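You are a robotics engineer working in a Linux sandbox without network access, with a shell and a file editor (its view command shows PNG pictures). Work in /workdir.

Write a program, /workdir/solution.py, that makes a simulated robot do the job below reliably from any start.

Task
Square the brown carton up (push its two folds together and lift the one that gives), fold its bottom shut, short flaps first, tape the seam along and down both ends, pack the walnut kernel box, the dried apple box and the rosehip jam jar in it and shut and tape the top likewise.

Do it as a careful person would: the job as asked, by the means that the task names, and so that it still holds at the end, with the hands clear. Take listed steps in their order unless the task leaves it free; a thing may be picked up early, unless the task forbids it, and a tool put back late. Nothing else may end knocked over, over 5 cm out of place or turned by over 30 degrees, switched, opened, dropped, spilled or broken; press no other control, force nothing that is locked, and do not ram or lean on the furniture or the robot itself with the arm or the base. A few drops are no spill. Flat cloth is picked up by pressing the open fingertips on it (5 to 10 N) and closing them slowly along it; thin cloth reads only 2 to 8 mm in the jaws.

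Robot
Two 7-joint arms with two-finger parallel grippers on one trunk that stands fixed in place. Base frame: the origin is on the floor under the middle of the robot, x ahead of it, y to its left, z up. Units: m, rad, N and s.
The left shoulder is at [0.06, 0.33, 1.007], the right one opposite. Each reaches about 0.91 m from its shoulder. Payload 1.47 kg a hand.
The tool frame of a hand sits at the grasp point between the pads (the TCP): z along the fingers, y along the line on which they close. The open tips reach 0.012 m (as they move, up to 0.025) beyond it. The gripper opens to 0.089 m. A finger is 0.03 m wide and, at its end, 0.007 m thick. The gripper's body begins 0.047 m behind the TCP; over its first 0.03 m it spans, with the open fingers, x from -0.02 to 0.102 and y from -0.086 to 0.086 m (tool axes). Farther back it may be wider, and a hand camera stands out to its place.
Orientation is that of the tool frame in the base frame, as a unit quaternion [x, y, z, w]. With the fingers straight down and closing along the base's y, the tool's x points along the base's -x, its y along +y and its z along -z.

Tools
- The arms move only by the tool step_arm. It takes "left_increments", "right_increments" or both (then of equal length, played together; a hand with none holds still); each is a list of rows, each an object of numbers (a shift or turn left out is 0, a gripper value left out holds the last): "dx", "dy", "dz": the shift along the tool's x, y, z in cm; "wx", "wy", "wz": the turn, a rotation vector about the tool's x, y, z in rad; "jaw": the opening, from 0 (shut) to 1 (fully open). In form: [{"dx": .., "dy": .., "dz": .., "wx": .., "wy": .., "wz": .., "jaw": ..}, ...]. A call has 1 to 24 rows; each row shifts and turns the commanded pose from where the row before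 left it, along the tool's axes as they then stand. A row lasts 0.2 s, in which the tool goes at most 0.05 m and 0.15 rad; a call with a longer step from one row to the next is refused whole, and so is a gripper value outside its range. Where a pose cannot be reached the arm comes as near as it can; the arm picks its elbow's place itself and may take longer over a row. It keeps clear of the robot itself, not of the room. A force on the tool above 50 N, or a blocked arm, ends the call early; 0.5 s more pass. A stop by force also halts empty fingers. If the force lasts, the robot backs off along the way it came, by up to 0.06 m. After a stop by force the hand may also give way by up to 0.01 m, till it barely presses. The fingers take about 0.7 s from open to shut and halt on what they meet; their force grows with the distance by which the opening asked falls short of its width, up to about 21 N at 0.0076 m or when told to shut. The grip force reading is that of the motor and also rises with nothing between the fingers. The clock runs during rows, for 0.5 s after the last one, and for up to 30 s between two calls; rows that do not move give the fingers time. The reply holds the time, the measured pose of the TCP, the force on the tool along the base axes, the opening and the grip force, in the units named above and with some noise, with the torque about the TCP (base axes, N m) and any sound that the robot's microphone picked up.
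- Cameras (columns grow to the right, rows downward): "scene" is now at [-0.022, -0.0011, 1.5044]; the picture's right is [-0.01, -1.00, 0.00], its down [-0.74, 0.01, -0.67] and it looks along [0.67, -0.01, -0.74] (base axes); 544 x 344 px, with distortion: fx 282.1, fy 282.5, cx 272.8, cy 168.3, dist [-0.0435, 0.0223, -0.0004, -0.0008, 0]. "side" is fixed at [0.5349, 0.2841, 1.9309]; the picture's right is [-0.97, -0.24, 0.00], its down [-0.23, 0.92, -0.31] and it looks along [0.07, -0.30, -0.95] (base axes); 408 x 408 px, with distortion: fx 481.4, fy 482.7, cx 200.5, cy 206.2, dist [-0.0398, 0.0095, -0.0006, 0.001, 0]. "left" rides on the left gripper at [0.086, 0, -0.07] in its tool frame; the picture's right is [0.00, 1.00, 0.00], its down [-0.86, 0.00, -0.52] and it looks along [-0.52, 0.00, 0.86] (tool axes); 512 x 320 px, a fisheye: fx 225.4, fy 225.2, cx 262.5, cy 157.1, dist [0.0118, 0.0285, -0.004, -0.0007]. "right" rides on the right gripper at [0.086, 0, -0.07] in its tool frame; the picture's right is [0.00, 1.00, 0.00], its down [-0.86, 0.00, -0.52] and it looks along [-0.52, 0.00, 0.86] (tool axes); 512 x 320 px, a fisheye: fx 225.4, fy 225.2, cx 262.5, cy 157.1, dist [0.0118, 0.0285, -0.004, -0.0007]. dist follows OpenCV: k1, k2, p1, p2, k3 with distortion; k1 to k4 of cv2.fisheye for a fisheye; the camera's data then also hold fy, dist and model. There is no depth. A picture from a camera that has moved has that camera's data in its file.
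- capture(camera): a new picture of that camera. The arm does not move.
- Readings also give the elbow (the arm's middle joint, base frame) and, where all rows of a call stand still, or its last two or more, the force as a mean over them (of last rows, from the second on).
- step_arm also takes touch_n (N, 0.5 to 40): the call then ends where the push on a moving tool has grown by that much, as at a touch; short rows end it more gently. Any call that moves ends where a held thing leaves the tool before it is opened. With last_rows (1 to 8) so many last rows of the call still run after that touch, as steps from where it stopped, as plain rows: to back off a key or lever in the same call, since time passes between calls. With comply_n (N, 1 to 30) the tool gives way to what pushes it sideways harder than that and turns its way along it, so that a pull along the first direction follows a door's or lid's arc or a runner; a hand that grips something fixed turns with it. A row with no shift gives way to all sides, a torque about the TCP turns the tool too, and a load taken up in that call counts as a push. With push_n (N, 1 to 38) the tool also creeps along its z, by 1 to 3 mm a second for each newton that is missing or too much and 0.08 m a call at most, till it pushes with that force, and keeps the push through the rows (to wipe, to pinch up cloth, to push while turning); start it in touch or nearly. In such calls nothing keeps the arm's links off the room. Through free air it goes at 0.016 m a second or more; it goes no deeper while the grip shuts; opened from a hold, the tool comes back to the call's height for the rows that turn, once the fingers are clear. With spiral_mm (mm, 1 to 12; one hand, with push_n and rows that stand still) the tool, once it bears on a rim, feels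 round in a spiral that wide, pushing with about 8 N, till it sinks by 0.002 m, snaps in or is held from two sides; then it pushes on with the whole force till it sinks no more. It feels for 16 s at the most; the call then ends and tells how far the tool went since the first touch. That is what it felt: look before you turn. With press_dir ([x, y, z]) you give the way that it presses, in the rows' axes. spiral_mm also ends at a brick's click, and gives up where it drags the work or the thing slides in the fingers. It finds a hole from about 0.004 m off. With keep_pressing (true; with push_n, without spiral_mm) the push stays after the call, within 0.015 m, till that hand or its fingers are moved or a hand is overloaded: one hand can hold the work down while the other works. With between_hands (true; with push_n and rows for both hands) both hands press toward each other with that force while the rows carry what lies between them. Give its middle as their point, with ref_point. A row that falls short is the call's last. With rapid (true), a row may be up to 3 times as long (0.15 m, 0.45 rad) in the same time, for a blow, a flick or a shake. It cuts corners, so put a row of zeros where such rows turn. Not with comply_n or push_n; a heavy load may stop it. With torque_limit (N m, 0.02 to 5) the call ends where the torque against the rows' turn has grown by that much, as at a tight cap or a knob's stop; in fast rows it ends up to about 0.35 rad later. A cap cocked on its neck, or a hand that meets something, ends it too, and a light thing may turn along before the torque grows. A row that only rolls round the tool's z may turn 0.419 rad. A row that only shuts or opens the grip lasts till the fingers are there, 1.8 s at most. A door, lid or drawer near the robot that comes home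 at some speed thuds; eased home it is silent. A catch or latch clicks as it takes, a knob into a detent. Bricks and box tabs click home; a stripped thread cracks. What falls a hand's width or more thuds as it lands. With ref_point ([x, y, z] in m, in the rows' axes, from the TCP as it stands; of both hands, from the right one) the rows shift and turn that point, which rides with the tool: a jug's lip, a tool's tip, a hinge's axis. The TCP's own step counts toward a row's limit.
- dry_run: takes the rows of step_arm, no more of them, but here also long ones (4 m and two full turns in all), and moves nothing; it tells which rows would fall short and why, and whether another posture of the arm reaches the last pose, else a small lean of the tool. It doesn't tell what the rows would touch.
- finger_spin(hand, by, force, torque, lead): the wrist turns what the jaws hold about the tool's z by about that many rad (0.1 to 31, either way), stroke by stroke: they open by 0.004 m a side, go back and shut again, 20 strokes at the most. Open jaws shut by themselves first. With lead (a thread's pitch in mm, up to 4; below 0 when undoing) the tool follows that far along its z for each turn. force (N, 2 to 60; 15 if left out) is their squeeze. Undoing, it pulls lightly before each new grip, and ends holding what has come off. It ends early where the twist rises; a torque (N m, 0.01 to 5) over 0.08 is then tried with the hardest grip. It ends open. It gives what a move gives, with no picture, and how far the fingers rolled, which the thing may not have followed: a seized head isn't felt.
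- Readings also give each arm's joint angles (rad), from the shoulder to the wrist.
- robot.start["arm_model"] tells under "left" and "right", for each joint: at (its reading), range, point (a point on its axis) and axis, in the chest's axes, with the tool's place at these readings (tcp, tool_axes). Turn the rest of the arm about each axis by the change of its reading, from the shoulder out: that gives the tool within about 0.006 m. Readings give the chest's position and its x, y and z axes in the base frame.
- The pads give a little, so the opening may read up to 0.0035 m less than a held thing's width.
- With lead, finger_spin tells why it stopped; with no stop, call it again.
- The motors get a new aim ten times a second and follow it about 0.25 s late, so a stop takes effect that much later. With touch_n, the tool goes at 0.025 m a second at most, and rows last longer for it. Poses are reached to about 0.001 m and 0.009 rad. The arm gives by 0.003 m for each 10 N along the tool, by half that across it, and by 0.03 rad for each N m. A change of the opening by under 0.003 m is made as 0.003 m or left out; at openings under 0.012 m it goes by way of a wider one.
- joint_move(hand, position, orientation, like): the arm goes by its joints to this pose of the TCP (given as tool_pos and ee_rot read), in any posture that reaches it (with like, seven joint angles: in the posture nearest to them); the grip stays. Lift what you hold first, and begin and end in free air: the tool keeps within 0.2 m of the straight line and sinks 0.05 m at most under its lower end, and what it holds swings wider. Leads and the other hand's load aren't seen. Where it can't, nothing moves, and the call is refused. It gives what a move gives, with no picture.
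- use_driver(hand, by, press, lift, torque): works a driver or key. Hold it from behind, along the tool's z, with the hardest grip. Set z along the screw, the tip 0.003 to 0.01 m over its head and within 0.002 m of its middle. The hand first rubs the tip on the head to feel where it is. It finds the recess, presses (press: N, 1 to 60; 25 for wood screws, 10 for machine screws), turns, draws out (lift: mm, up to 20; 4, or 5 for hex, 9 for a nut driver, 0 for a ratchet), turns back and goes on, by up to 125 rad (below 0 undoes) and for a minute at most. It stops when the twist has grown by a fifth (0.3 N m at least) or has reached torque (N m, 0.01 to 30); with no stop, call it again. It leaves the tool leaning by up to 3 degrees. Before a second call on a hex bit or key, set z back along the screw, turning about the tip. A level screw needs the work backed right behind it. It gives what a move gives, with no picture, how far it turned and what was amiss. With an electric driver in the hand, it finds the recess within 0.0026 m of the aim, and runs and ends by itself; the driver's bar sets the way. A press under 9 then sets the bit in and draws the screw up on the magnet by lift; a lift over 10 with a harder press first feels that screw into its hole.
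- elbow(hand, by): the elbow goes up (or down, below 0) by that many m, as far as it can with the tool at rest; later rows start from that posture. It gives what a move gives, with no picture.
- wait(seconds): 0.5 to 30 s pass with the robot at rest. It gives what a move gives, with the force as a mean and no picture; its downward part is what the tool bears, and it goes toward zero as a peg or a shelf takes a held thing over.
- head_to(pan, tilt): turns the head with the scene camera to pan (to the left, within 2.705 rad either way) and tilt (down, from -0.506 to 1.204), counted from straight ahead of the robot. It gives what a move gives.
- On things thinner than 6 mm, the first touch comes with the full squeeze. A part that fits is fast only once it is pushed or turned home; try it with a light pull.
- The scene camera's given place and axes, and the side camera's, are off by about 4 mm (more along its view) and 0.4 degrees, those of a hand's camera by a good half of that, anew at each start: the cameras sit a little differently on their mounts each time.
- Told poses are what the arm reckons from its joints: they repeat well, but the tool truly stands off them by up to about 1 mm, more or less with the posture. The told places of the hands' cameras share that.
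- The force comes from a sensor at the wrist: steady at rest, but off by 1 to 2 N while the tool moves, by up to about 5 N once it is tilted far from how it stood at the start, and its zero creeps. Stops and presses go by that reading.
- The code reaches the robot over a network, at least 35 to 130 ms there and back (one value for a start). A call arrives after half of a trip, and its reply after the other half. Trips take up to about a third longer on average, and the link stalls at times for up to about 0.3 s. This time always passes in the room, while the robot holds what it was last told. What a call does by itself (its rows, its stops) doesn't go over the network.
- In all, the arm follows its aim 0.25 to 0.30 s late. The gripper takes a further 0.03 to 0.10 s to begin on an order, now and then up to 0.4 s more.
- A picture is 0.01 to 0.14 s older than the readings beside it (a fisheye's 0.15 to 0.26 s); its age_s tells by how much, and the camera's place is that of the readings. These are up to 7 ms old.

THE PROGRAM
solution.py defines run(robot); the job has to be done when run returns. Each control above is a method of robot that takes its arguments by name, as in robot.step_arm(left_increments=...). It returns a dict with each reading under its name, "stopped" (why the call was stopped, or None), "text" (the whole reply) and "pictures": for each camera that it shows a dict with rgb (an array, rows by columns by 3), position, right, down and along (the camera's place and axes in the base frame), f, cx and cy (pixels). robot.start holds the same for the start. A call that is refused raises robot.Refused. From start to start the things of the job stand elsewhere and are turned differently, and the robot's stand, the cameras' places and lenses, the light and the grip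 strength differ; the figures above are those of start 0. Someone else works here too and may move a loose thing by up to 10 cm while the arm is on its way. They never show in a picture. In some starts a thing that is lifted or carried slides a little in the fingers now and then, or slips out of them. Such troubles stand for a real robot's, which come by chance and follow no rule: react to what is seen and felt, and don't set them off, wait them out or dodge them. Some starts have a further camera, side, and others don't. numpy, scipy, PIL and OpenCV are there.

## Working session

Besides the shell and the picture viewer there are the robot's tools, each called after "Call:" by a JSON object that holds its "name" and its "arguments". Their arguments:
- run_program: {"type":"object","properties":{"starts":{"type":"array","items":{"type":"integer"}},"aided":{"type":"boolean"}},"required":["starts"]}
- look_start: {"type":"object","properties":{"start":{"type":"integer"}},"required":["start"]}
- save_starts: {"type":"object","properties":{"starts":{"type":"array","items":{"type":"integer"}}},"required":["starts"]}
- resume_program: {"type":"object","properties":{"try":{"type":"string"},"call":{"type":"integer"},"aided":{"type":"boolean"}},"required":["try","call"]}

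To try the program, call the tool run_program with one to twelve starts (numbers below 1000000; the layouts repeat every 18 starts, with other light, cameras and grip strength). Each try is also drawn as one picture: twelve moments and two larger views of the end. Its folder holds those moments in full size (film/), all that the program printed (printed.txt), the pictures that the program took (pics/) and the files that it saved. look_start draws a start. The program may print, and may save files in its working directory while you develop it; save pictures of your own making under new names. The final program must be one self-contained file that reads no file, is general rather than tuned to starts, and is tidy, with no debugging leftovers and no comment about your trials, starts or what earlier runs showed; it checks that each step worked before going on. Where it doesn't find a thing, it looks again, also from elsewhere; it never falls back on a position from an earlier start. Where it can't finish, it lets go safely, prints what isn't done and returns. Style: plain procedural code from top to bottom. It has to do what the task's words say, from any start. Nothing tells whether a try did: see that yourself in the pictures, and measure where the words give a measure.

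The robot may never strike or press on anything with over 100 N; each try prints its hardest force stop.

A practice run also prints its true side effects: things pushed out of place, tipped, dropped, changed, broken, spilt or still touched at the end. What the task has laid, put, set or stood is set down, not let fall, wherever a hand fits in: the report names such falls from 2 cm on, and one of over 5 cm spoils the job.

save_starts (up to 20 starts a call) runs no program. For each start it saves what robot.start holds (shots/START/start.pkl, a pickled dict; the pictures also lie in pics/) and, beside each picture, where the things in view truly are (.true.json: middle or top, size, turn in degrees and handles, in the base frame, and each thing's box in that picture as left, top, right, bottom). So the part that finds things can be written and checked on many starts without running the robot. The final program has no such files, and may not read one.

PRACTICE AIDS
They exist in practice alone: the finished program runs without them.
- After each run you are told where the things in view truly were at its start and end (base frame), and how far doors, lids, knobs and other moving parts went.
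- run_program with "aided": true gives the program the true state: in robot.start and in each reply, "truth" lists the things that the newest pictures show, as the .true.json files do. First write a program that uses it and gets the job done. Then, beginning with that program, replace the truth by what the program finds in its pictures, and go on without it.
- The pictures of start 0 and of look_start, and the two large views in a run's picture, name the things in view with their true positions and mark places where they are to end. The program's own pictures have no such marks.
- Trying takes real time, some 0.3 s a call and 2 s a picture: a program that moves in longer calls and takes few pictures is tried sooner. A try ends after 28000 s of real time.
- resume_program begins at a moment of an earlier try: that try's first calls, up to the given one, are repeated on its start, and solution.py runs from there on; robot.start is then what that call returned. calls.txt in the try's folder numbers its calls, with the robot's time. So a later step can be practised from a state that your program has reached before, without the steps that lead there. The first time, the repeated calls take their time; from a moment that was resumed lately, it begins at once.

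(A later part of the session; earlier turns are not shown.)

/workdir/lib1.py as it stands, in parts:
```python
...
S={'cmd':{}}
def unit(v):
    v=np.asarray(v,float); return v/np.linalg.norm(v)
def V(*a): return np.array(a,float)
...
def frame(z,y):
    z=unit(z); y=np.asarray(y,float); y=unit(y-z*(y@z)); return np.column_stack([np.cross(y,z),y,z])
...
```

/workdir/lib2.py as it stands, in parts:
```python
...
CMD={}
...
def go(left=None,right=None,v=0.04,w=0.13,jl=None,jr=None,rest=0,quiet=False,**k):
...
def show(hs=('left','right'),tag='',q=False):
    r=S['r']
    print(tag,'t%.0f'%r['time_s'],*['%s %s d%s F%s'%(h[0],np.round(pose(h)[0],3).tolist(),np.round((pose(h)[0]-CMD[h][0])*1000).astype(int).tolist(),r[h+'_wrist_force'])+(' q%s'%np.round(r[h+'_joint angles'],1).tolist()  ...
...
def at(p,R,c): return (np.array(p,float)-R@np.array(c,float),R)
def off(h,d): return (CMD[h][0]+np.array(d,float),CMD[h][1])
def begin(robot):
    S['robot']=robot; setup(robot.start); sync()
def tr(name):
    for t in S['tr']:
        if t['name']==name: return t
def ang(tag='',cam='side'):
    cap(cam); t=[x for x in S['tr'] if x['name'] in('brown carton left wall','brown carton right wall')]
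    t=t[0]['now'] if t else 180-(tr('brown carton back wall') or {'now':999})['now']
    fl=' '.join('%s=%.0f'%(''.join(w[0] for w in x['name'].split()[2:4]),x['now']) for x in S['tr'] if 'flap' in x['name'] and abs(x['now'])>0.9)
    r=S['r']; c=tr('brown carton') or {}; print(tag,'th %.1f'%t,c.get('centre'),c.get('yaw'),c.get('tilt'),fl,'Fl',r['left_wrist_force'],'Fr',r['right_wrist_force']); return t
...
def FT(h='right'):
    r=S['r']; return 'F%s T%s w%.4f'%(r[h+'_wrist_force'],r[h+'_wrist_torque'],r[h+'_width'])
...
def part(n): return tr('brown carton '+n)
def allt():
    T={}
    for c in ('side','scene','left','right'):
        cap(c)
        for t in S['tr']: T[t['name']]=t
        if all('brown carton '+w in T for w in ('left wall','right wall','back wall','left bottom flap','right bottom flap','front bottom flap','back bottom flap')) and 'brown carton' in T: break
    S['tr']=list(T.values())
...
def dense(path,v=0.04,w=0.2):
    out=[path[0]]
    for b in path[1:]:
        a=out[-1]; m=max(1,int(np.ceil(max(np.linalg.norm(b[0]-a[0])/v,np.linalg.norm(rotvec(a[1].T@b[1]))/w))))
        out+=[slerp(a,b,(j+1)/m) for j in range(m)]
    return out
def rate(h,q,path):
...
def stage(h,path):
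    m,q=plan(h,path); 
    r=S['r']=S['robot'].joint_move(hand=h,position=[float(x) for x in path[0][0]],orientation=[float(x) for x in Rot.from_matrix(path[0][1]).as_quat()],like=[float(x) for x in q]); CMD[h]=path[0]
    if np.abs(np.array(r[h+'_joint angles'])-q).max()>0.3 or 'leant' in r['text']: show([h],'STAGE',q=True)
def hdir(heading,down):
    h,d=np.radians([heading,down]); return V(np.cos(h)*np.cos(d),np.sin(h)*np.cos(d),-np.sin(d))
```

Call:
{"name": "resume_program", "arguments": {"try": "025_start0", "call": 94, "aided": true}}

```text
start 0: the program ran to its end; ended at 181 s after 36 calls; force stops 0; side effects: none; picture: runs/027_start0/film.png
truly, at the start (base frame, m): brown carton middle [0.674, -0.18, 0.742], turned -90.0 degrees; walnut kernel box middle [0.626, 0.177, 0.769], turned -15.0 degrees; brown carton inside top [0.632, -0.18, 0.813], turned -90.0 degrees; dried apple box middle [0.601, 0.085, 0.767], turned -10.0 degrees; rosehip jam jar middle [0.65, 0.266, 0.781], turned -5.0 degrees; brown carton left bottom flap middle [0.595, -0.15, 0.748], turned to 0.0 degrees (shut 90.0, open 0.0); brown carton front bottom flap middle [0.591, -0.18, 0.742], turned to 0.0 degrees (shut 90.0, open 0.0); brown carton back bottom flap middle [0.591, -0.32, 0.751], turned to 0.0 degrees (shut 90.0, open 0.0); brown carton left wall middle [0.674, -0.15, 0.748], turned to 2.0 degrees (shut 90.0, open 0.0); brown carton back wall middle [0.674, -0.32, 0.751], turned to 178.0 degrees (shut 90.0, open 0.0)
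truly, at the end (base frame, m): brown carton middle [0.58, -0.17, 0.859], turned -101.0 degrees; walnut kernel box middle [0.626, 0.177, 0.769], turned -15.0 degrees; brown carton inside top [0.651, -0.184, 0.901], turned -101.0 degrees; dried apple box middle [0.601, 0.085, 0.767], turned -10.0 degrees; rosehip jam jar middle [0.65, 0.266, 0.781], turned -5.0 degrees; brown carton left bottom flap middle [0.662, -0.12, 0.916], turned to 69.8 degrees (shut 90.0, open 0.0); brown carton right bottom flap middle [0.638, -0.253, 0.911], turned to 77.4 degrees (shut 90.0, open 0.0); brown carton front bottom flap middle [0.58, -0.17, 0.943], turned to -0.4 degrees (shut 90.0, open 0.0); brown carton left wall middle [0.671, -0.087, 0.859], turned to 87.4 degrees (shut 90.0, open 0.0); brown carton right wall middle [0.63, -0.287, 0.859], turned to 87.4 degrees (shut 90.0, open 0.0); brown carton back bottom flap middle [0.727, -0.206, 0.942], turned to -11.1 degrees (shut 90.0, open 0.0); brown carton back wall middle [0.72, -0.204, 0.859], turned to 92.6 degrees (shut 90.0, open 0.0); brown carton left top flap middle [0.671, -0.086, 0.779], turned to -1.4 degrees (shut 90.0, open 0.0); brown carton right top flap middle [0.63, -0.287, 0.779], turned to 0.6 degrees (shut 90.0, open 0.0); brown carton front top flap middle [0.58, -0.17, 0.775], turned to -0.4 degrees (shut 90.0, open 0.0); brown carton back top flap middle [0.719, -0.204, 0.775], turned to 0.8 degrees (shut 90.0, open 0.0)
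truly, parts that move: brown carton left bottom flap turns from 90 (shut) to 0 (open) degrees: 0 at the start, 0 to 128.5 on the way, 69.8 at the end; brown carton front bottom flap turns from 90 (shut) to 0 (open) degrees: 0 at the start, -1 to 9 on the way, -0.4 at the end; brown carton back bottom flap turns from 90 (shut) to 0 (open) degrees: 0 at the start, -11.8 to 0 on the way, -11.1 at the end; brown carton left wall turns from 90 (shut) to 0 (open) degrees: 2 at the start, 2 to 87.8 on the way, 87.4 at the end; brown carton back wall turns from 90 (shut) to 0 (open) degrees: 178 at the start, 92.2 to 178 on the way, 92.6 at the end; brown carton right bottom flap turns from 90 (shut) to 0 (open) degrees: -1.4 at the start, -1.4 to 127.8 on the way, 77.4 at the end; brown carton right wall turns from 90 (shut) to 0 (open) degrees: 73 at the start, 73 to 87.8 on the way, 87.4 at the end; brown carton back top flap turns from 90 (shut) to 0 (open) degrees: 0 at the start, 0 to 1 on the way, 0.8 at the end
plan left 0.55 sing [-0.8, 0.0, 1.0, 1.9, 0.6, 0.9, -0.2] -> [0.3, 0.8, 0.4, 1.4, -0.3, 0.6, 0.7]
plan right 0.72 sing [-1.0, 0.3, 0.5, 1.4, 0.5, 1.5, -0.7] -> [-0.5, 0.4, 0.6, 2.0, 0.4, 0.5, -0.3]
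 t138 l [0.651, -0.055, 0.973] d[0, 0, 0] F[0.1, 0.3, -0.6] r [0.646, -0.332, 0.972] d[0, 1, -1] F[-0.7, -0.6, -1.2]
10 th 86.5 [0.583, -0.19, 0.86] -92.0 90 rb=11 lb=9 bb=-11 lt=-1 ft=1 Fl [0.2, 3.1, -0.8] Fr [-0.8, -3.6, -1.4]
30 th 86.9 [0.585, -0.186, 0.859] -93.0 90 rb=26 lb=30 bb=-11 lt=-1 ft=1 bt=1 Fl [0.2, 5.1, 0.2] Fr [-0.9, -5.5, -1.4]
-10 th 86.4 [0.583, -0.186, 0.859] -92.0 90 rb=10 lb=12 bb=-11 lt=-1 ft=1 bt=1 Fl [0.2, 0.4, -0.5] Fr [-0.6, -0.5, -1.2]
60 th 87.8 [0.584, -0.187, 0.859] -94.0 90 rb=59 lb=59 bb=-11 lt=-1 ft=1 Fl [-0.2, 3.1, 1.4] Fr [0.0, -3.7, 1.5]
0 th 86.9 [0.583, -0.187, 0.859] -93.0 90 rb=29 lb=29 bb=-11 lt=-1 ft=2 Fl [0.3, 0.7, -0.6] Fr [-0.7, -0.6, -1.2]
90 th 87.5 [0.583, -0.187, 0.859] -94.0 90 rb=92 lb=90 bb=-11 lt=-1 ft=2 Fl [0.6, 1.6, 2.6] Fr [0.5, -1.9, 2.6]
70 th 87.2 [0.583, -0.187, 0.859] -94.0 90 rb=72 lb=71 bb=-11 lt=-1 ft=2 Fl [0.2, 1.4, 0.7] Fr [-0.5, -1.1, 0.6]
50 th 86.8 [0.583, -0.187, 0.859] -94.0 90 rb=52 lb=52 bb=-11 lt=-1 ft=2 Fl [0.4, 0.4, -0.2] Fr [-0.5, -0.9, -0.3]
10 th 86.8 [0.583, -0.187, 0.859] -94.0 90 rb=48 lb=47 bb=-11 lt=-1 ft=2 Fl [0.1, 0.3, -0.7] Fr [-0.7, -0.6, -1.2]
90 th 87.3 [0.583, -0.188, 0.859] -94.0 90 lb=91 rb=92 fb=-1 bb=-11 lt=-1 ft=2 Fl [0.3, 1.2, 2.3] Fr [0.4, -1.1, 2.0]
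120 th 87.2 [0.583, -0.188, 0.859] -94.0 90 rb=108 lb=104 bb=-11 lt=-1 ft=1 Fl [3.2, -5.2, 17.5] Fr [-3.4, 4.8, 23.2]
90 th 87.2 [0.584, -0.188, 0.859] -94.0 90 lb=93 rb=94 bb=-11 lt=-1 ft=1 Fl [0.5, 0.7, 0.9] Fr [-1.2, 0.0, 1.0]
10 th 87.3 [0.583, -0.188, 0.859] -94.0 90 rb=59 lb=58 bb=-11 lt=-1 ft=1 Fl [0.0, 0.6, -0.5] Fr [-0.6, -0.6, -1.0]
140 th 86.8 [0.582, -0.188, 0.859] -93.0 90 lb=128 rb=128 fb=9 bb=-11 lt=-1 ft=1 Fl [1.7, -3.9, 17.9] Fr [-1.4, 2.7, 29.5]
90 th 87.5 [0.581, -0.17, 0.859] -101.0 90 rb=95 lb=93 bb=-11 lt=-1 Fl [0.2, -0.1, 0.4] Fr [-0.7, -0.2, -0.1]
10 th 87.4 [0.58, -0.17, 0.859] -101.0 90 lb=70 rb=77 bb=-11 lt=-1 Fl [0.0, 0.6, -0.5] Fr [-0.8, -0.9, -1.0]
```

```bash
cd /workdir
tail -1 runs/027_start0/calls.txt; cat >> lib2.py <<'EOF'
def cframe(end='bottom'):
    allt(); f=np.array(tr('brown carton')['centre']); b=np.array(part('back wall')['centre']); l=np.array(part('left wall')['centre']); r=np.array(part('right wall')['centre'])
    c=(f+b+l+r)/4; c[2]+=0.048; ey=l-r; ey[2]=0; ey=unit(ey); return c,np.cross(ey,Z),ey
EOF
cat > tmp/e1.py <<'EOF'
def run(robot):
    begin(robot); c,ex,ey=cframe(); print(c,ex)
    def T(h,al,r=0.055,o=0.004):
        n=ex if h=='left' else -ex; s=-ey if h=='left' else ey; a=np.radians(al); le=np.radians(40)
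        z=unit(s*np.sin(le)-Z*np.cos(le)+(ex*0.3 if h=='left' else 0)); R=frame(z,ex)
        if R[2,0]<0: R=frame(z,-ex)
        return at(c-0.071*n+r*(n*np.sin(a)+Z*np.cos(a))+o*(-n*np.cos(a)+Z*np.sin(a)),R,V(-0.015,0,0.025))
    go(off('left',[0,0.03,0.08]),off('right',[0,-0.03,0.08]),quiet=True)
    up=lambda t,s:(t[0]+V(0,0.03*s,0.06),t[1])
    for h,s in (('left',1),('right',-1)):
        print(rate(h,np.array(S['r'][h+'_joint angles']),dense([CMD[h],up(T(h,-25),s),T(h,-25),T(h,90)]))[:2])
    go([up(T('left',-25),1),T('left',-25)],[up(T('right',-25),-1),T('right',-25)]); last=-25; show(q=True)
    for al in (0,15,30,45,60,75,88,30,88):
        xs=np.linspace(last,al,4)[1:]
        go([T('left',x) for x in xs],[T('right',x) for x in xs],v=0.02,rest=4,quiet=True); ang(al); last=al
EOF
cat lib1.py lib2.py tmp/e1.py > solution.py
```

```text
130 181.2 s capture
```

Call:
{"name": "resume_program", "arguments": {"try": "027_start0", "call": 130, "aided": true}}

```text
start 0: the program ran to its end; ended at 201 s after 21 calls; force stops 6, the hardest at 75 N; side effects: parcel back bottom is still touched; parcel front bottom is still touched; picture: runs/028_start0/film.png
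truly, at the start (base frame, m): brown carton middle [0.674, -0.18, 0.742], turned -90.0 degrees; walnut kernel box middle [0.626, 0.177, 0.769], turned -15.0 degrees; brown carton inside top [0.632, -0.18, 0.813], turned -90.0 degrees; dried apple box middle [0.601, 0.085, 0.767], turned -10.0 degrees; rosehip jam jar middle [0.65, 0.266, 0.781], turned -5.0 degrees; brown carton left bottom flap middle [0.595, -0.15, 0.748], turned to 0.0 degrees (shut 90.0, open 0.0); brown carton front bottom flap middle [0.591, -0.18, 0.742], turned to 0.0 degrees (shut 90.0, open 0.0); brown carton back bottom flap middle [0.591, -0.32, 0.751], turned to 0.0 degrees (shut 90.0, open 0.0); brown carton left wall middle [0.674, -0.15, 0.748], turned to 2.0 degrees (shut 90.0, open 0.0); brown carton back wall middle [0.674, -0.32, 0.751], turned to 178.0 degrees (shut 90.0, open 0.0)
truly, at the end (base frame, m): brown carton middle [0.569, -0.209, 0.859], turned -93.0 degrees; walnut kernel box middle [0.626, 0.177, 0.769], turned -15.0 degrees; brown carton inside top [0.641, -0.212, 0.901], turned -93.0 degrees; dried apple box middle [0.601, 0.085, 0.767], turned -10.0 degrees; rosehip jam jar middle [0.65, 0.266, 0.781], turned -5.0 degrees; brown carton front bottom flap middle [0.574, -0.209, 0.942], turned to 7.7 degrees (shut 90.0, open 0.0); brown carton back bottom flap middle [0.706, -0.217, 0.942], turned to 11.0 degrees (shut 90.0, open 0.0); brown carton right bottom flap middle [0.638, -0.28, 0.911], turned to 77.3 degrees (shut 90.0, open 0.0); brown carton left bottom flap middle [0.644, -0.145, 0.914], turned to 72.0 degrees (shut 90.0, open 0.0); brown carton back wall middle [0.713, -0.217, 0.859], turned to 90.6 degrees (shut 90.0, open 0.0); brown carton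 left wall middle [0.646, -0.111, 0.859], turned to 89.4 degrees (shut 90.0, open 0.0); brown carton right wall middle [0.636, -0.315, 0.859], turned to 89.4 degrees (shut 90.0, open 0.0); brown carton front top flap middle [0.57, -0.209, 0.775], turned to 1.4 degrees (shut 90.0, open 0.0); brown carton back top flap middle [0.712, -0.217, 0.775], turned to 0.7 degrees (shut 90.0, open 0.0); brown carton left top flap middle [0.646, -0.11, 0.779], turned to -1.3 degrees (shut 90.0, open 0.0); brown carton right top flap middle [0.636, -0.314, 0.779], turned to 0.6 degrees (shut 90.0, open 0.0)
truly, parts that move: brown carton left bottom flap turns from 90 (shut) to 0 (open) degrees: 0 at the start, 0 to 128.5 on the way, 72 at the end; brown carton front bottom flap turns from 90 (shut) to 0 (open) degrees: 0 at the start, -1 to 9.1 on the way, 7.7 at the end; brown carton back bottom flap turns from 90 (shut) to 0 (open) degrees: 0 at the start, -16.5 to 11 on the way, 11 at the end; brown carton left wall turns from 90 (shut) to 0 (open) degrees: 2 at the start, 2 to 89.7 on the way, 89.4 at the end; brown carton back wall turns from 90 (shut) to 0 (open) degrees: 178 at the start, 90.2 to 178 on the way, 90.6 at the end; brown carton right bottom flap turns from 90 (shut) to 0 (open) degrees: -1.4 at the start, -1.4 to 127.8 on the way, 77.3 at the end; brown carton right wall turns from 90 (shut) to 0 (open) degrees: 73 at the start, 73 to 89.7 on the way, 89.4 at the end; brown carton back top flap turns from 90 (shut) to 0 (open) degrees: 0 at the start, -3.3 to 2.7 on the way, 0.7 at the end
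[ 0.6502 -0.187   0.907 ] [ 0.9796 -0.2008  0.    ]
(np.float64(0.6838306864737137), 'elbow')
(np.float64(0.43410598355909075), 'sing')
 t186 l [0.548, -0.162, 0.984] d[0, 0, 1] F[0.7, 0.9, -0.3] r [0.747, -0.213, 0.99] d[2, -2, 7] F[0.2, -4.8, 8.7]
 t186 l [0.548, -0.162, 0.984] d[0, 0, 1] F[0.7, 0.9, -0.3] q[-0.1, 0.7, 1.0, 1.7, -0.2, 0.4, -0.9] r [0.747, -0.213, 0.99] d[2, -2, 7] F[0.2, -4.8, 8.7] q[-0.4, 0.8, 0.7, 1.2, 0.2, 1.1, -1.4]
0 th 88.9 [0.58, -0.168, 0.862] -103.0 91 fb=6 bb=8 rb=77 lb=70 ft=1 lt=-1 Fl [-2.2, 0.7, -0.1] Fr [0.7, -3.8, 5.0]
15 th 89.6 [0.58, -0.175, 0.86] -102.0 90 fb=8 bb=10 rb=77 lb=70 ft=1 bt=3 lt=-1 Fl [-17.8, 4.6, 0.9] Fr [17.3, -3.9, 0.7]
30 th 89.7 [0.578, -0.185, 0.859] -101.0 90 fb=9 bb=10 rb=77 lb=71 ft=1 bt=2 lt=-1 Fl [-40.2, 10.7, 7.1] Fr [39.8, -7.9, 1.4]
45 th 89.5 [0.577, -0.188, 0.859] -100.0 90 fb=8 bb=10 rb=77 lb=71 bt=1 lt=-1 Fl [-3.0, 1.3, -0.7] Fr [2.1, -1.7, 0.1]
60 th 89.4 [0.575, -0.197, 0.859] -98.0 90 fb=7 bb=11 rb=77 lb=71 ft=1 bt=1 lt=-1 Fl [-3.1, 0.6, -1.1] Fr [1.3, -1.2, 0.5]
75 th 89.3 [0.573, -0.202, 0.859] -96.0 90 fb=7 bb=11 rb=77 lb=71 bt=2 lt=-1 Fl [-3.4, 1.0, -1.1] Fr [2.8, -1.2, 0.2]
88 th 89.4 [0.573, -0.208, 0.859] -94.0 90 fb=7 bb=11 rb=77 lb=71 bt=1 lt=-1 Fl [-3.7, 1.0, -1.0] Fr [2.1, -1.2, 1.3]
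30 th 89.4 [0.572, -0.209, 0.859] -94.0 90 fb=8 bb=11 rb=77 lb=72 ft=-1 bt=1 lt=-1 Fl [-4.0, 2.1, 0.2] Fr [4.4, -1.2, 0.4]
88 th 89.4 [0.569, -0.209, 0.859] -93.0 90 fb=8 bb=11 rb=77 lb=72 ft=1 lt=-1 Fl [-3.9, 1.5, -0.9] Fr [3.5, -1.1, 0.0]
```

```bash
cd /workdir
cat >> lib2.py <<'EOF'
def flat(z,s):
    "finger with its broad face up/down; s=+1 camera on the left of z, -1 on the right"
    x=unit(np.cross(Z,z))*s; return np.column_stack([x,np.cross(z,x),z])
def chk(h,path): 
    r=rate(h,np.array(S['r'][h+'_joint angles']),dense([CMD[h]]+path)); print('chk',h,'%.2f'%r[0],r[1]); return r[0]
TIP=V(0,0,0.025)
EOF
cat > tmp/e1.py <<'EOF'
def run(robot):
    begin(robot); c,ex,ey=cframe(); hd=np.degrees(np.arctan2(ex[1],ex[0]))
    def arc(n,al,r=0.06,o=0.004):
        a=np.radians(al); return c-0.071*n+r*(n*np.sin(a)+Z*np.cos(a))+o*(-n*np.cos(a)+Z*np.sin(a))
    go(off('left',[0,0.08,0.08]),off('right',[0,-0.03,0.08]),quiet=True)
    RH=frame(-Z,-ey); p=c+0.024*ex
    RL=flat(hdir(hd-35,52),1); L=lambda al:at(arc(ex,al)+ey*0.0,RL,V(0.015,0,0.025))
    L=lambda al:at(arc(ex,al),RL,V(0.015*np.interp(al,[0,90],[1,0]),0,0.025))
    pl=[(L(-20)[0]+V(-0.03,0.03,0.05),RL),L(-20)]; chk('left',pl+[L(90)])
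    pr=[(p+Z*0.12,RH),(p+Z*0.01,RH)]; chk('right',pr)
    go(pl[0],pr[0],jr=1,quiet=True); go(pl[1],pr[1],v=0.02,rest=3); ang(); last=-20
    for al in (0,15,30,50,70,88):
        go([L(x) for x in np.linspace(last,al,4)[1:]],v=0.02,rest=4,quiet=True); ang(al); last=al
    go(off('left',[0,0,-0.005]),rest=3,quiet=True); ang()
    RR=flat(hdir(hd+90,65),1); RR=frame(hdir(hd+90,65),ex); F=lambda al:at(arc(-ex,al)-ey*0.0,RR,V(-0.015,0,0.025))
    pr=[off('right',[0,0,0.1]),(F(-25)[0]+Z*0.05,RR),F(-25)]; chk('right',pr+[F(90)])
    go(None,pr[0],quiet=True); go(None,pr[1:],jr=0); last=-25
    for al in (0,30,60,88):
        go(None,[F(x) for x in np.linspace(last,al,4)[1:]],v=0.02,rest=4,quiet=True); ang(al); last=al
    go(None,off('right',[0,0,-0.005]),rest=3,quiet=True); ang()
    go(off('left',[-0.02,0.02,0.08]),off('right',[0.02,-0.03,0.08]),v=0.015); ang()
EOF
cat lib1.py lib2.py tmp/e1.py > solution.py
```

```text
(no output)
```

Call:
{"name": "resume_program", "arguments": {"try": "027_start0", "call": 130, "aided": true}}

```text
start 0: the program ran to its end; ended at 220 s after 33 calls; force stops 0; side effects: none; picture: runs/029_start0/film.png
truly, at the start (base frame, m): brown carton middle [0.674, -0.18, 0.742], turned -90.0 degrees; walnut kernel box middle [0.626, 0.177, 0.769], turned -15.0 degrees; brown carton inside top [0.632, -0.18, 0.813], turned -90.0 degrees; dried apple box middle [0.601, 0.085, 0.767], turned -10.0 degrees; rosehip jam jar middle [0.65, 0.266, 0.781], turned -5.0 degrees; brown carton left bottom flap middle [0.595, -0.15, 0.748], turned to 0.0 degrees (shut 90.0, open 0.0); brown carton front bottom flap middle [0.591, -0.18, 0.742], turned to 0.0 degrees (shut 90.0, open 0.0); brown carton back bottom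 flap middle [0.591, -0.32, 0.751], turned to 0.0 degrees (shut 90.0, open 0.0); brown carton left wall middle [0.674, -0.15, 0.748], turned to 2.0 degrees (shut 90.0, open 0.0); brown carton back wall middle [0.674, -0.32, 0.751], turned to 178.0 degrees (shut 90.0, open 0.0)
truly, at the end (base frame, m): brown carton middle [0.645, -0.181, 0.859], turned -114.0 degrees; walnut kernel box middle [0.626, 0.177, 0.769], turned -15.0 degrees; brown carton inside top [0.711, -0.21, 0.901], turned -114.0 degrees; dried apple box middle [0.601, 0.085, 0.767], turned -10.0 degrees; rosehip jam jar middle [0.65, 0.266, 0.781], turned -5.0 degrees; brown carton front bottom flap middle [0.645, -0.181, 0.943], turned to -1.6 degrees (shut 90.0, open 0.0); brown carton right bottom flap middle [0.684, -0.276, 0.911], turned to 77.1 degrees (shut 90.0, open 0.0); brown carton back bottom flap middle [0.78, -0.249, 0.942], turned to -11.1 degrees (shut 90.0, open 0.0); brown carton left bottom flap middle [0.735, -0.15, 0.916], turned to 69.6 degrees (shut 90.0, open 0.0); brown carton right wall middle [0.669, -0.307, 0.859], turned to 86.6 degrees (shut 90.0, open 0.0); brown carton back wall middle [0.774, -0.246, 0.859], turned to 93.4 degrees (shut 90.0, open 0.0); brown carton left wall middle [0.75, -0.12, 0.859], turned to 86.6 degrees (shut 90.0, open 0.0); brown carton front top flap middle [0.645, -0.181, 0.775], turned to -0.6 degrees (shut 90.0, open 0.0); brown carton right top flap middle [0.669, -0.307, 0.779], turned to 0.6 degrees (shut 90.0, open 0.0); brown carton back top flap middle [0.773, -0.246, 0.775], turned to 1.4 degrees (shut 90.0, open 0.0); brown carton left top flap middle [0.751, -0.12, 0.779], turned to -1.3 degrees (shut 90.0, open 0.0)
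truly, parts that move: brown carton left bottom flap turns from 90 (shut) to 0 (open) degrees: 0 at the start, 0 to 99.3 on the way, 69.6 at the end; brown carton front bottom flap turns from 90 (shut) to 0 (open) degrees: 0 at the start, -9.1 to 6.1 on the way, -1.6 at the end; brown carton back bottom flap turns from 90 (shut) to 0 (open) degrees: 0 at the start, -11.1 to 0 on the way, -11.1 at the end; brown carton left wall turns from 90 (shut) to 0 (open) degrees: 2 at the start, 2 to 88.4 on the way, 86.6 at the end; brown carton back wall turns from 90 (shut) to 0 (open) degrees: 178 at the start, 91.6 to 178 on the way, 93.4 at the end; brown carton right bottom flap turns from 90 (shut) to 0 (open) degrees: 77.4 at the start, 77.1 to 101.9 on the way, 77.1 at the end; brown carton right wall turns from 90 (shut) to 0 (open) degrees: 87.4 at the start, 86.6 to 88.4 on the way, 86.6 at the end; brown carton left top flap turns from 90 (shut) to 0 (open) degrees: -1.4 at the start, -1.4 to -1.3 on the way, -1.3 at the end
chk left 0.57 sing
chk right 0.47 sing
 t187 l [0.535, -0.167, 0.982] d[0, 0, 0] F[-0.1, 0.7, -0.3] r [0.674, -0.192, 0.917] d[0, 0, 0] F[0.7, 0.2, 1.2]
 th 87.3 [0.58, -0.169, 0.859] -102.0 90 bb=-11 rb=91 lb=91 lt=-1 Fl [-0.1, 0.7, -0.3] Fr [0.7, 0.2, 1.2]
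0 th 87.2 [0.58, -0.169, 0.859] -102.0 90 bb=-11 rb=91 lb=91 lt=-1 Fl [-0.3, 0.6, -0.6] Fr [0.2, -0.5, 1.6]
15 th 87.2 [0.591, -0.17, 0.86] -101.0 90 fb=5 rb=91 bb=-11 lb=91 bt=2 lt=-1 Fl [-1.6, 0.8, -1.0] Fr [0.9, -0.6, 2.4]
30 th 87.2 [0.608, -0.174, 0.859] -99.0 90 fb=6 rb=91 lb=91 bb=-11 bt=3 lt=-1 Fl [-1.4, 0.1, 0.5] Fr [0.4, 0.1, 1.6]
50 th 87.3 [0.627, -0.178, 0.859] -98.0 90 fb=5 rb=91 lb=91 bb=-11 bt=3 lt=-1 Fl [-4.3, 1.1, 2.5] Fr [3.0, -0.8, 1.3]
70 th 88.0 [0.636, -0.182, 0.859] -98.0 90 fb=5 rb=98 lb=97 bb=-11 bt=4 lt=-1 Fl [-15.9, 3.1, 10.4] Fr [14.5, -2.9, -6.5]
88 th 88.3 [0.641, -0.184, 0.859] -99.0 90 fb=5 rb=102 lb=99 bb=-11 bt=5 lt=-1 Fl [-22.5, 4.1, 14.0] Fr [20.9, -4.0, -10.9]
 th 88.4 [0.642, -0.184, 0.859] -99.0 90 fb=4 rb=102 lb=99 bb=-11 bt=5 lt=-1 Fl [-22.5, 3.9, 14.4] Fr [21.2, -4.2, -11.3]
chk right 0.22 sing
 t207 r [0.749, -0.204, 0.988] d[0, 0, 0] F[0.2, -1.0, -0.6]
0 th 87.3 [0.657, -0.18, 0.859] -101.0 90 bb=-11 rb=77 lb=70 lt=-1 bt=1 Fl [0.0, 0.5, -0.5] Fr [-0.5, -0.8, -0.9]
30 th 87.3 [0.657, -0.18, 0.859] -101.0 90 lb=70 rb=77 bb=-11 lt=-1 bt=1 Fl [0.2, 0.6, -0.5] Fr [-0.3, -0.6, -0.8]
60 th 87.3 [0.657, -0.18, 0.859] -101.0 90 rb=77 lb=70 bb=-11 lt=-1 bt=1 Fl [0.0, 0.5, -0.3] Fr [-0.4, -1.6, -0.8]
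88 th 87.2 [0.654, -0.18, 0.859] -101.0 87 fb=-8 rb=77 lb=70 bb=-11 ft=-2 lt=-1 bt=1 Fl [-4.5, 2.4, -1.7] Fr [3.3, -2.0, 14.7]
 th 87.2 [0.655, -0.18, 0.859] -101.0 87 fb=-9 rb=77 lb=70 bb=-11 ft=-4 lt=-1 bt=1 Fl [-4.8, 2.6, -1.1] Fr [3.5, -1.9, 18.0]
 t220 l [0.608, -0.154, 1.007] d[0, 0, -1] F[0.0, 0.4, -1.2] r [0.682, -0.217, 1.016] d[0, 0, -1] F[-0.6, -1.1, -1.0]
 th 86.6 [0.645, -0.181, 0.859] -114.0 90 fb=-2 rb=77 bb=-11 lb=70 bt=1 lt=-1 Fl [0.0, 0.4, -1.2] Fr [-0.6, -1.1, -1.0]
```

```bash
cd /workdir
cat > tmp/e1.py <<'EOF'
def run(robot):
    begin(robot); c,ex,ey=cframe(); hd=np.degrees(np.arctan2(ex[1],ex[0]))
    def arc(n,al,r=0.06,o=0.004):
        a=np.radians(al); return c-0.0715*n+r*(n*np.sin(a)+Z*np.cos(a))+o*(-n*np.cos(a)+Z*np.sin(a))
    def L(al,l=0.095):
        a=np.radians(al); x=ex*np.sin(a)+Z*np.cos(a); return arc(ex,al,0.056,0)+ey*l,np.column_stack([x,np.cross(-ey,x),-ey])
    go(off('left',[0,0.2,0.1]),off('right',[0,-0.03,0.08]),quiet=True)
    RH=frame(-Z,-ey); p=c+0.03*ex
    pl=[L(0,0.2),L(0),L(30),L(62)]; pl=[(pl[0][0]+V(0,0.1,0.1),pl[0][1])]+pl
    if chk('left',pl)<0.2: stage('left',pl)
    pr=[(p+Z*0.12,RH),(p+Z*0.01,RH)]
    go(pl[1],pr[0],jl=0.35,jr=1,quiet=True); go(None,pr[1],v=0.02,quiet=True); go(L(0),v=0.02); go(L(0),jl=0,rest=5); ang(); last=0
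    for al in (15,30,45,62):
        go([L(x) for x in np.linspace(last,al,4)[1:]],v=0.02,w=0.08,rest=4,quiet=True); ang(al); print(FT('left')); last=al
    RR=frame(hdir(hd+90,65),ex); F=lambda al:at(arc(-ex,al),RR,V(-0.015,0,0.025))
    pr=[off('right',[0,0,0.1]),(F(-28)[0]+Z*0.06,RR),F(-28)]; chk('right',pr+[F(90)])
    go(None,pr[0],quiet=True); ang('holder off'); go(None,pr[1:],jr=0); last=-25
    for al in (0,30,60,88):
        go(None,[F(x) for x in np.linspace(last,al,4)[1:]],v=0.02,rest=4,quiet=True); ang(al); last=al
    go(None,off('right',[0,0,-0.005]),rest=3,quiet=True); ang()
    go([L(x) for x in (50,40)],v=0.01,quiet=True); go(L(40),jl=0.25,rest=4,quiet=True); go(L(40,0.2),v=0.02); ang()
EOF
cat lib1.py lib2.py tmp/e1.py > solution.py
```

```text
(no output)
```

Call:
{"name": "resume_program", "arguments": {"try": "027_start0", "call": 130, "aided": true}}

```text
start 0: the program ran to its end; ended at 227 s after 32 calls; force stops 0; side effects: parcel back bottom is still touched; picture: runs/030_start0/film.png
truly, at the start (base frame, m): brown carton middle [0.674, -0.18, 0.742], turned -90.0 degrees; walnut kernel box middle [0.626, 0.177, 0.769], turned -15.0 degrees; brown carton inside top [0.632, -0.18, 0.813], turned -90.0 degrees; dried apple box middle [0.601, 0.085, 0.767], turned -10.0 degrees; rosehip jam jar middle [0.65, 0.266, 0.781], turned -5.0 degrees; brown carton left bottom flap middle [0.595, -0.15, 0.748], turned to 0.0 degrees (shut 90.0, open 0.0); brown carton front bottom flap middle [0.591, -0.18, 0.742], turned to 0.0 degrees (shut 90.0, open 0.0); brown carton back bottom flap middle [0.591, -0.32, 0.751], turned to 0.0 degrees (shut 90.0, open 0.0); brown carton left wall middle [0.674, -0.15,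 0.748], turned to 2.0 degrees (shut 90.0, open 0.0); brown carton back wall middle [0.674, -0.32, 0.751], turned to 178.0 degrees (shut 90.0, open 0.0)
truly, at the end (base frame, m): brown carton middle [0.576, -0.166, 0.859], turned -104.0 degrees; walnut kernel box middle [0.626, 0.177, 0.769], turned -15.0 degrees; brown carton inside top [0.646, -0.184, 0.901], turned -104.0 degrees; dried apple box middle [0.601, 0.085, 0.767], turned -10.0 degrees; rosehip jam jar middle [0.65, 0.266, 0.781], turned -5.0 degrees; brown carton back bottom flap middle [0.679, -0.198, 0.908], turned to 88.0 degrees (shut 90.0, open 0.0); brown carton front bottom flap middle [0.596, -0.171, 0.936], turned to 35.3 degrees (shut 90.0, open 0.0); brown carton left bottom flap middle [0.66, -0.122, 0.904], turned to 89.5 degrees (shut 90.0, open 0.0); brown carton right bottom flap middle [0.63, -0.251, 0.903], turned to 89.6 degrees (shut 90.0, open 0.0); brown carton back wall middle [0.714, -0.207, 0.859], turned to 92.5 degrees (shut 90.0, open 0.0); brown carton left wall middle [0.67, -0.088, 0.859], turned to 87.5 degrees (shut 90.0, open 0.0); brown carton right wall middle [0.62, -0.285, 0.859], turned to 87.5 degrees (shut 90.0, open 0.0); brown carton front top flap middle [0.576, -0.166, 0.775], turned to 0.2 degrees (shut 90.0, open 0.0); brown carton left top flap middle [0.671, -0.087, 0.779], turned to -1.3 degrees (shut 90.0, open 0.0); brown carton right top flap middle [0.62, -0.285, 0.779], turned to 0.6 degrees (shut 90.0, open 0.0); produce board middle [0.625, 0.174, 0.744], turned -15.0 degrees
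truly, parts that move: brown carton left bottom flap turns from 90 (shut) to 0 (open) degrees: 0 at the start, 0 to 90.9 on the way, 89.5 at the end; brown carton front bottom flap turns from 90 (shut) to 0 (open) degrees: 0 at the start, -0.4 to 63.1 on the way, 35.3 at the end; brown carton back bottom flap turns from 90 (shut) to 0 (open) degrees: 0 at the start, -11.1 to 88 on the way, 88 at the end; brown carton left wall turns from 90 (shut) to 0 (open) degrees: 2 at the start, 2 to 88.3 on the way, 87.5 at the end; brown carton back wall turns from 90 (shut) to 0 (open) degrees: 178 at the start, 91.7 to 178 on the way, 92.5 at the end; brown carton right bottom flap turns from 90 (shut) to 0 (open) degrees: 77.4 at the start, 77.4 to 90.9 on the way, 89.6 at the end; brown carton right wall turns from 90 (shut) to 0 (open) degrees: 87.4 at the start, 87.2 to 88.3 on the way, 87.5 at the end; brown carton left top flap turns from 90 (shut) to 0 (open) degrees: -1.4 at the start, -1.4 to -1.3 on the way, -1.3 at the end
chk left 0.45 elbow
 t190 l [0.6, -0.08, 0.963] d[1, -1, 0] F[-0.4, 1.5, -0.7]
 t193 l [0.6, -0.08, 0.963] d[0, 0, 0] F[-1.4, 1.7, 0.0]
 th 87.3 [0.581, -0.169, 0.859] -102.0 90 bb=-11 rb=91 lb=91 lt=-1 Fl [-1.4, 1.7, 0.0] Fr [0.9, -0.2, 1.5]
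15 th 87.3 [0.581, -0.169, 0.86] -102.0 90 bb=-11 rb=91 lb=91 fb=14 lt=-1 Fl [0.0, 1.0, 0.3] Fr [-0.2, 0.1, 2.0]
F[0.0, 1.0, 0.3] T[-0.11, -0.26, 0.07] w0.0035
30 th 87.4 [0.581, -0.169, 0.859] -102.0 90 bb=-11 rb=91 lb=91 fb=29 lt=-1 Fl [-0.4, 1.2, 0.3] Fr [0.3, -0.3, 1.1]
F[-0.4, 1.2, 0.3] T[-0.1, -0.24, 0.14] w0.0035
45 th 87.2 [0.58, -0.169, 0.86] -102.0 90 bb=-11 lb=91 rb=91 fb=44 lt=-1 Fl [0.0, 1.2, 0.9] Fr [-0.7, 0.3, 1.5]
F[0.0, 1.2, 0.9] T[-0.14, -0.24, 0.08] w0.0035
62 th 87.2 [0.58, -0.169, 0.859] -102.0 90 lb=91 bb=-11 rb=91 fb=61 lt=-1 Fl [0.5, 1.5, 0.8] Fr [-0.4, 0.2, 1.0]
F[0.5, 1.5, 0.8] T[-0.12, -0.2, 0.01] w0.0035
chk right 0.09 sing
holder off th 87.3 [0.58, -0.169, 0.86] -102.0 90 lb=89 bb=-11 fb=61 rb=86 lt=-1 Fl [0.3, 1.5, 0.5] Fr [0.0, -0.1, -0.1]
 t211 r [0.752, -0.205, 0.986] d[0, 0, -1] F[-0.4, -1.1, -0.7]
0 th 87.4 [0.579, -0.169, 0.86] -102.0 90 lb=89 bb=6 fb=62 rb=86 lt=-1 Fl [-2.6, 2.0, -0.5] Fr [1.9, -1.6, -1.4]
30 th 88.0 [0.577, -0.168, 0.859] -103.0 88 lb=89 bb=27 fb=63 rb=87 lt=-1 Fl [-5.3, 1.9, -0.7] Fr [4.4, -1.9, -0.4]
60 th 88.3 [0.573, -0.166, 0.859] -105.0 90 bb=52 lb=88 fb=62 rb=88 lt=-1 Fl [-5.5, 2.7, -0.6] Fr [5.2, -1.8, 1.5]
88 th 87.8 [0.575, -0.166, 0.86] -105.0 90 bb=82 lb=89 fb=61 rb=89 lt=-1 Fl [-3.3, 2.0, -0.7] Fr [2.6, -1.6, 3.3]
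 th 87.6 [0.575, -0.166, 0.86] -104.0 90 bb=87 lb=89 fb=61 rb=90 lt=-1 Fl [-2.7, 2.0, -0.7] Fr [2.2, -1.6, 3.4]
 t227 l [0.655, 0.016, 0.951] d[-1, 0, 1] F[-0.6, 1.2, -0.7]
 th 87.5 [0.576, -0.166, 0.859] -104.0 90 bb=88 fb=35 lb=90 rb=90 bt=1 lt=-1 Fl [-0.6, 1.2, -0.7] Fr [-0.9, -2.2, 3.2]
```

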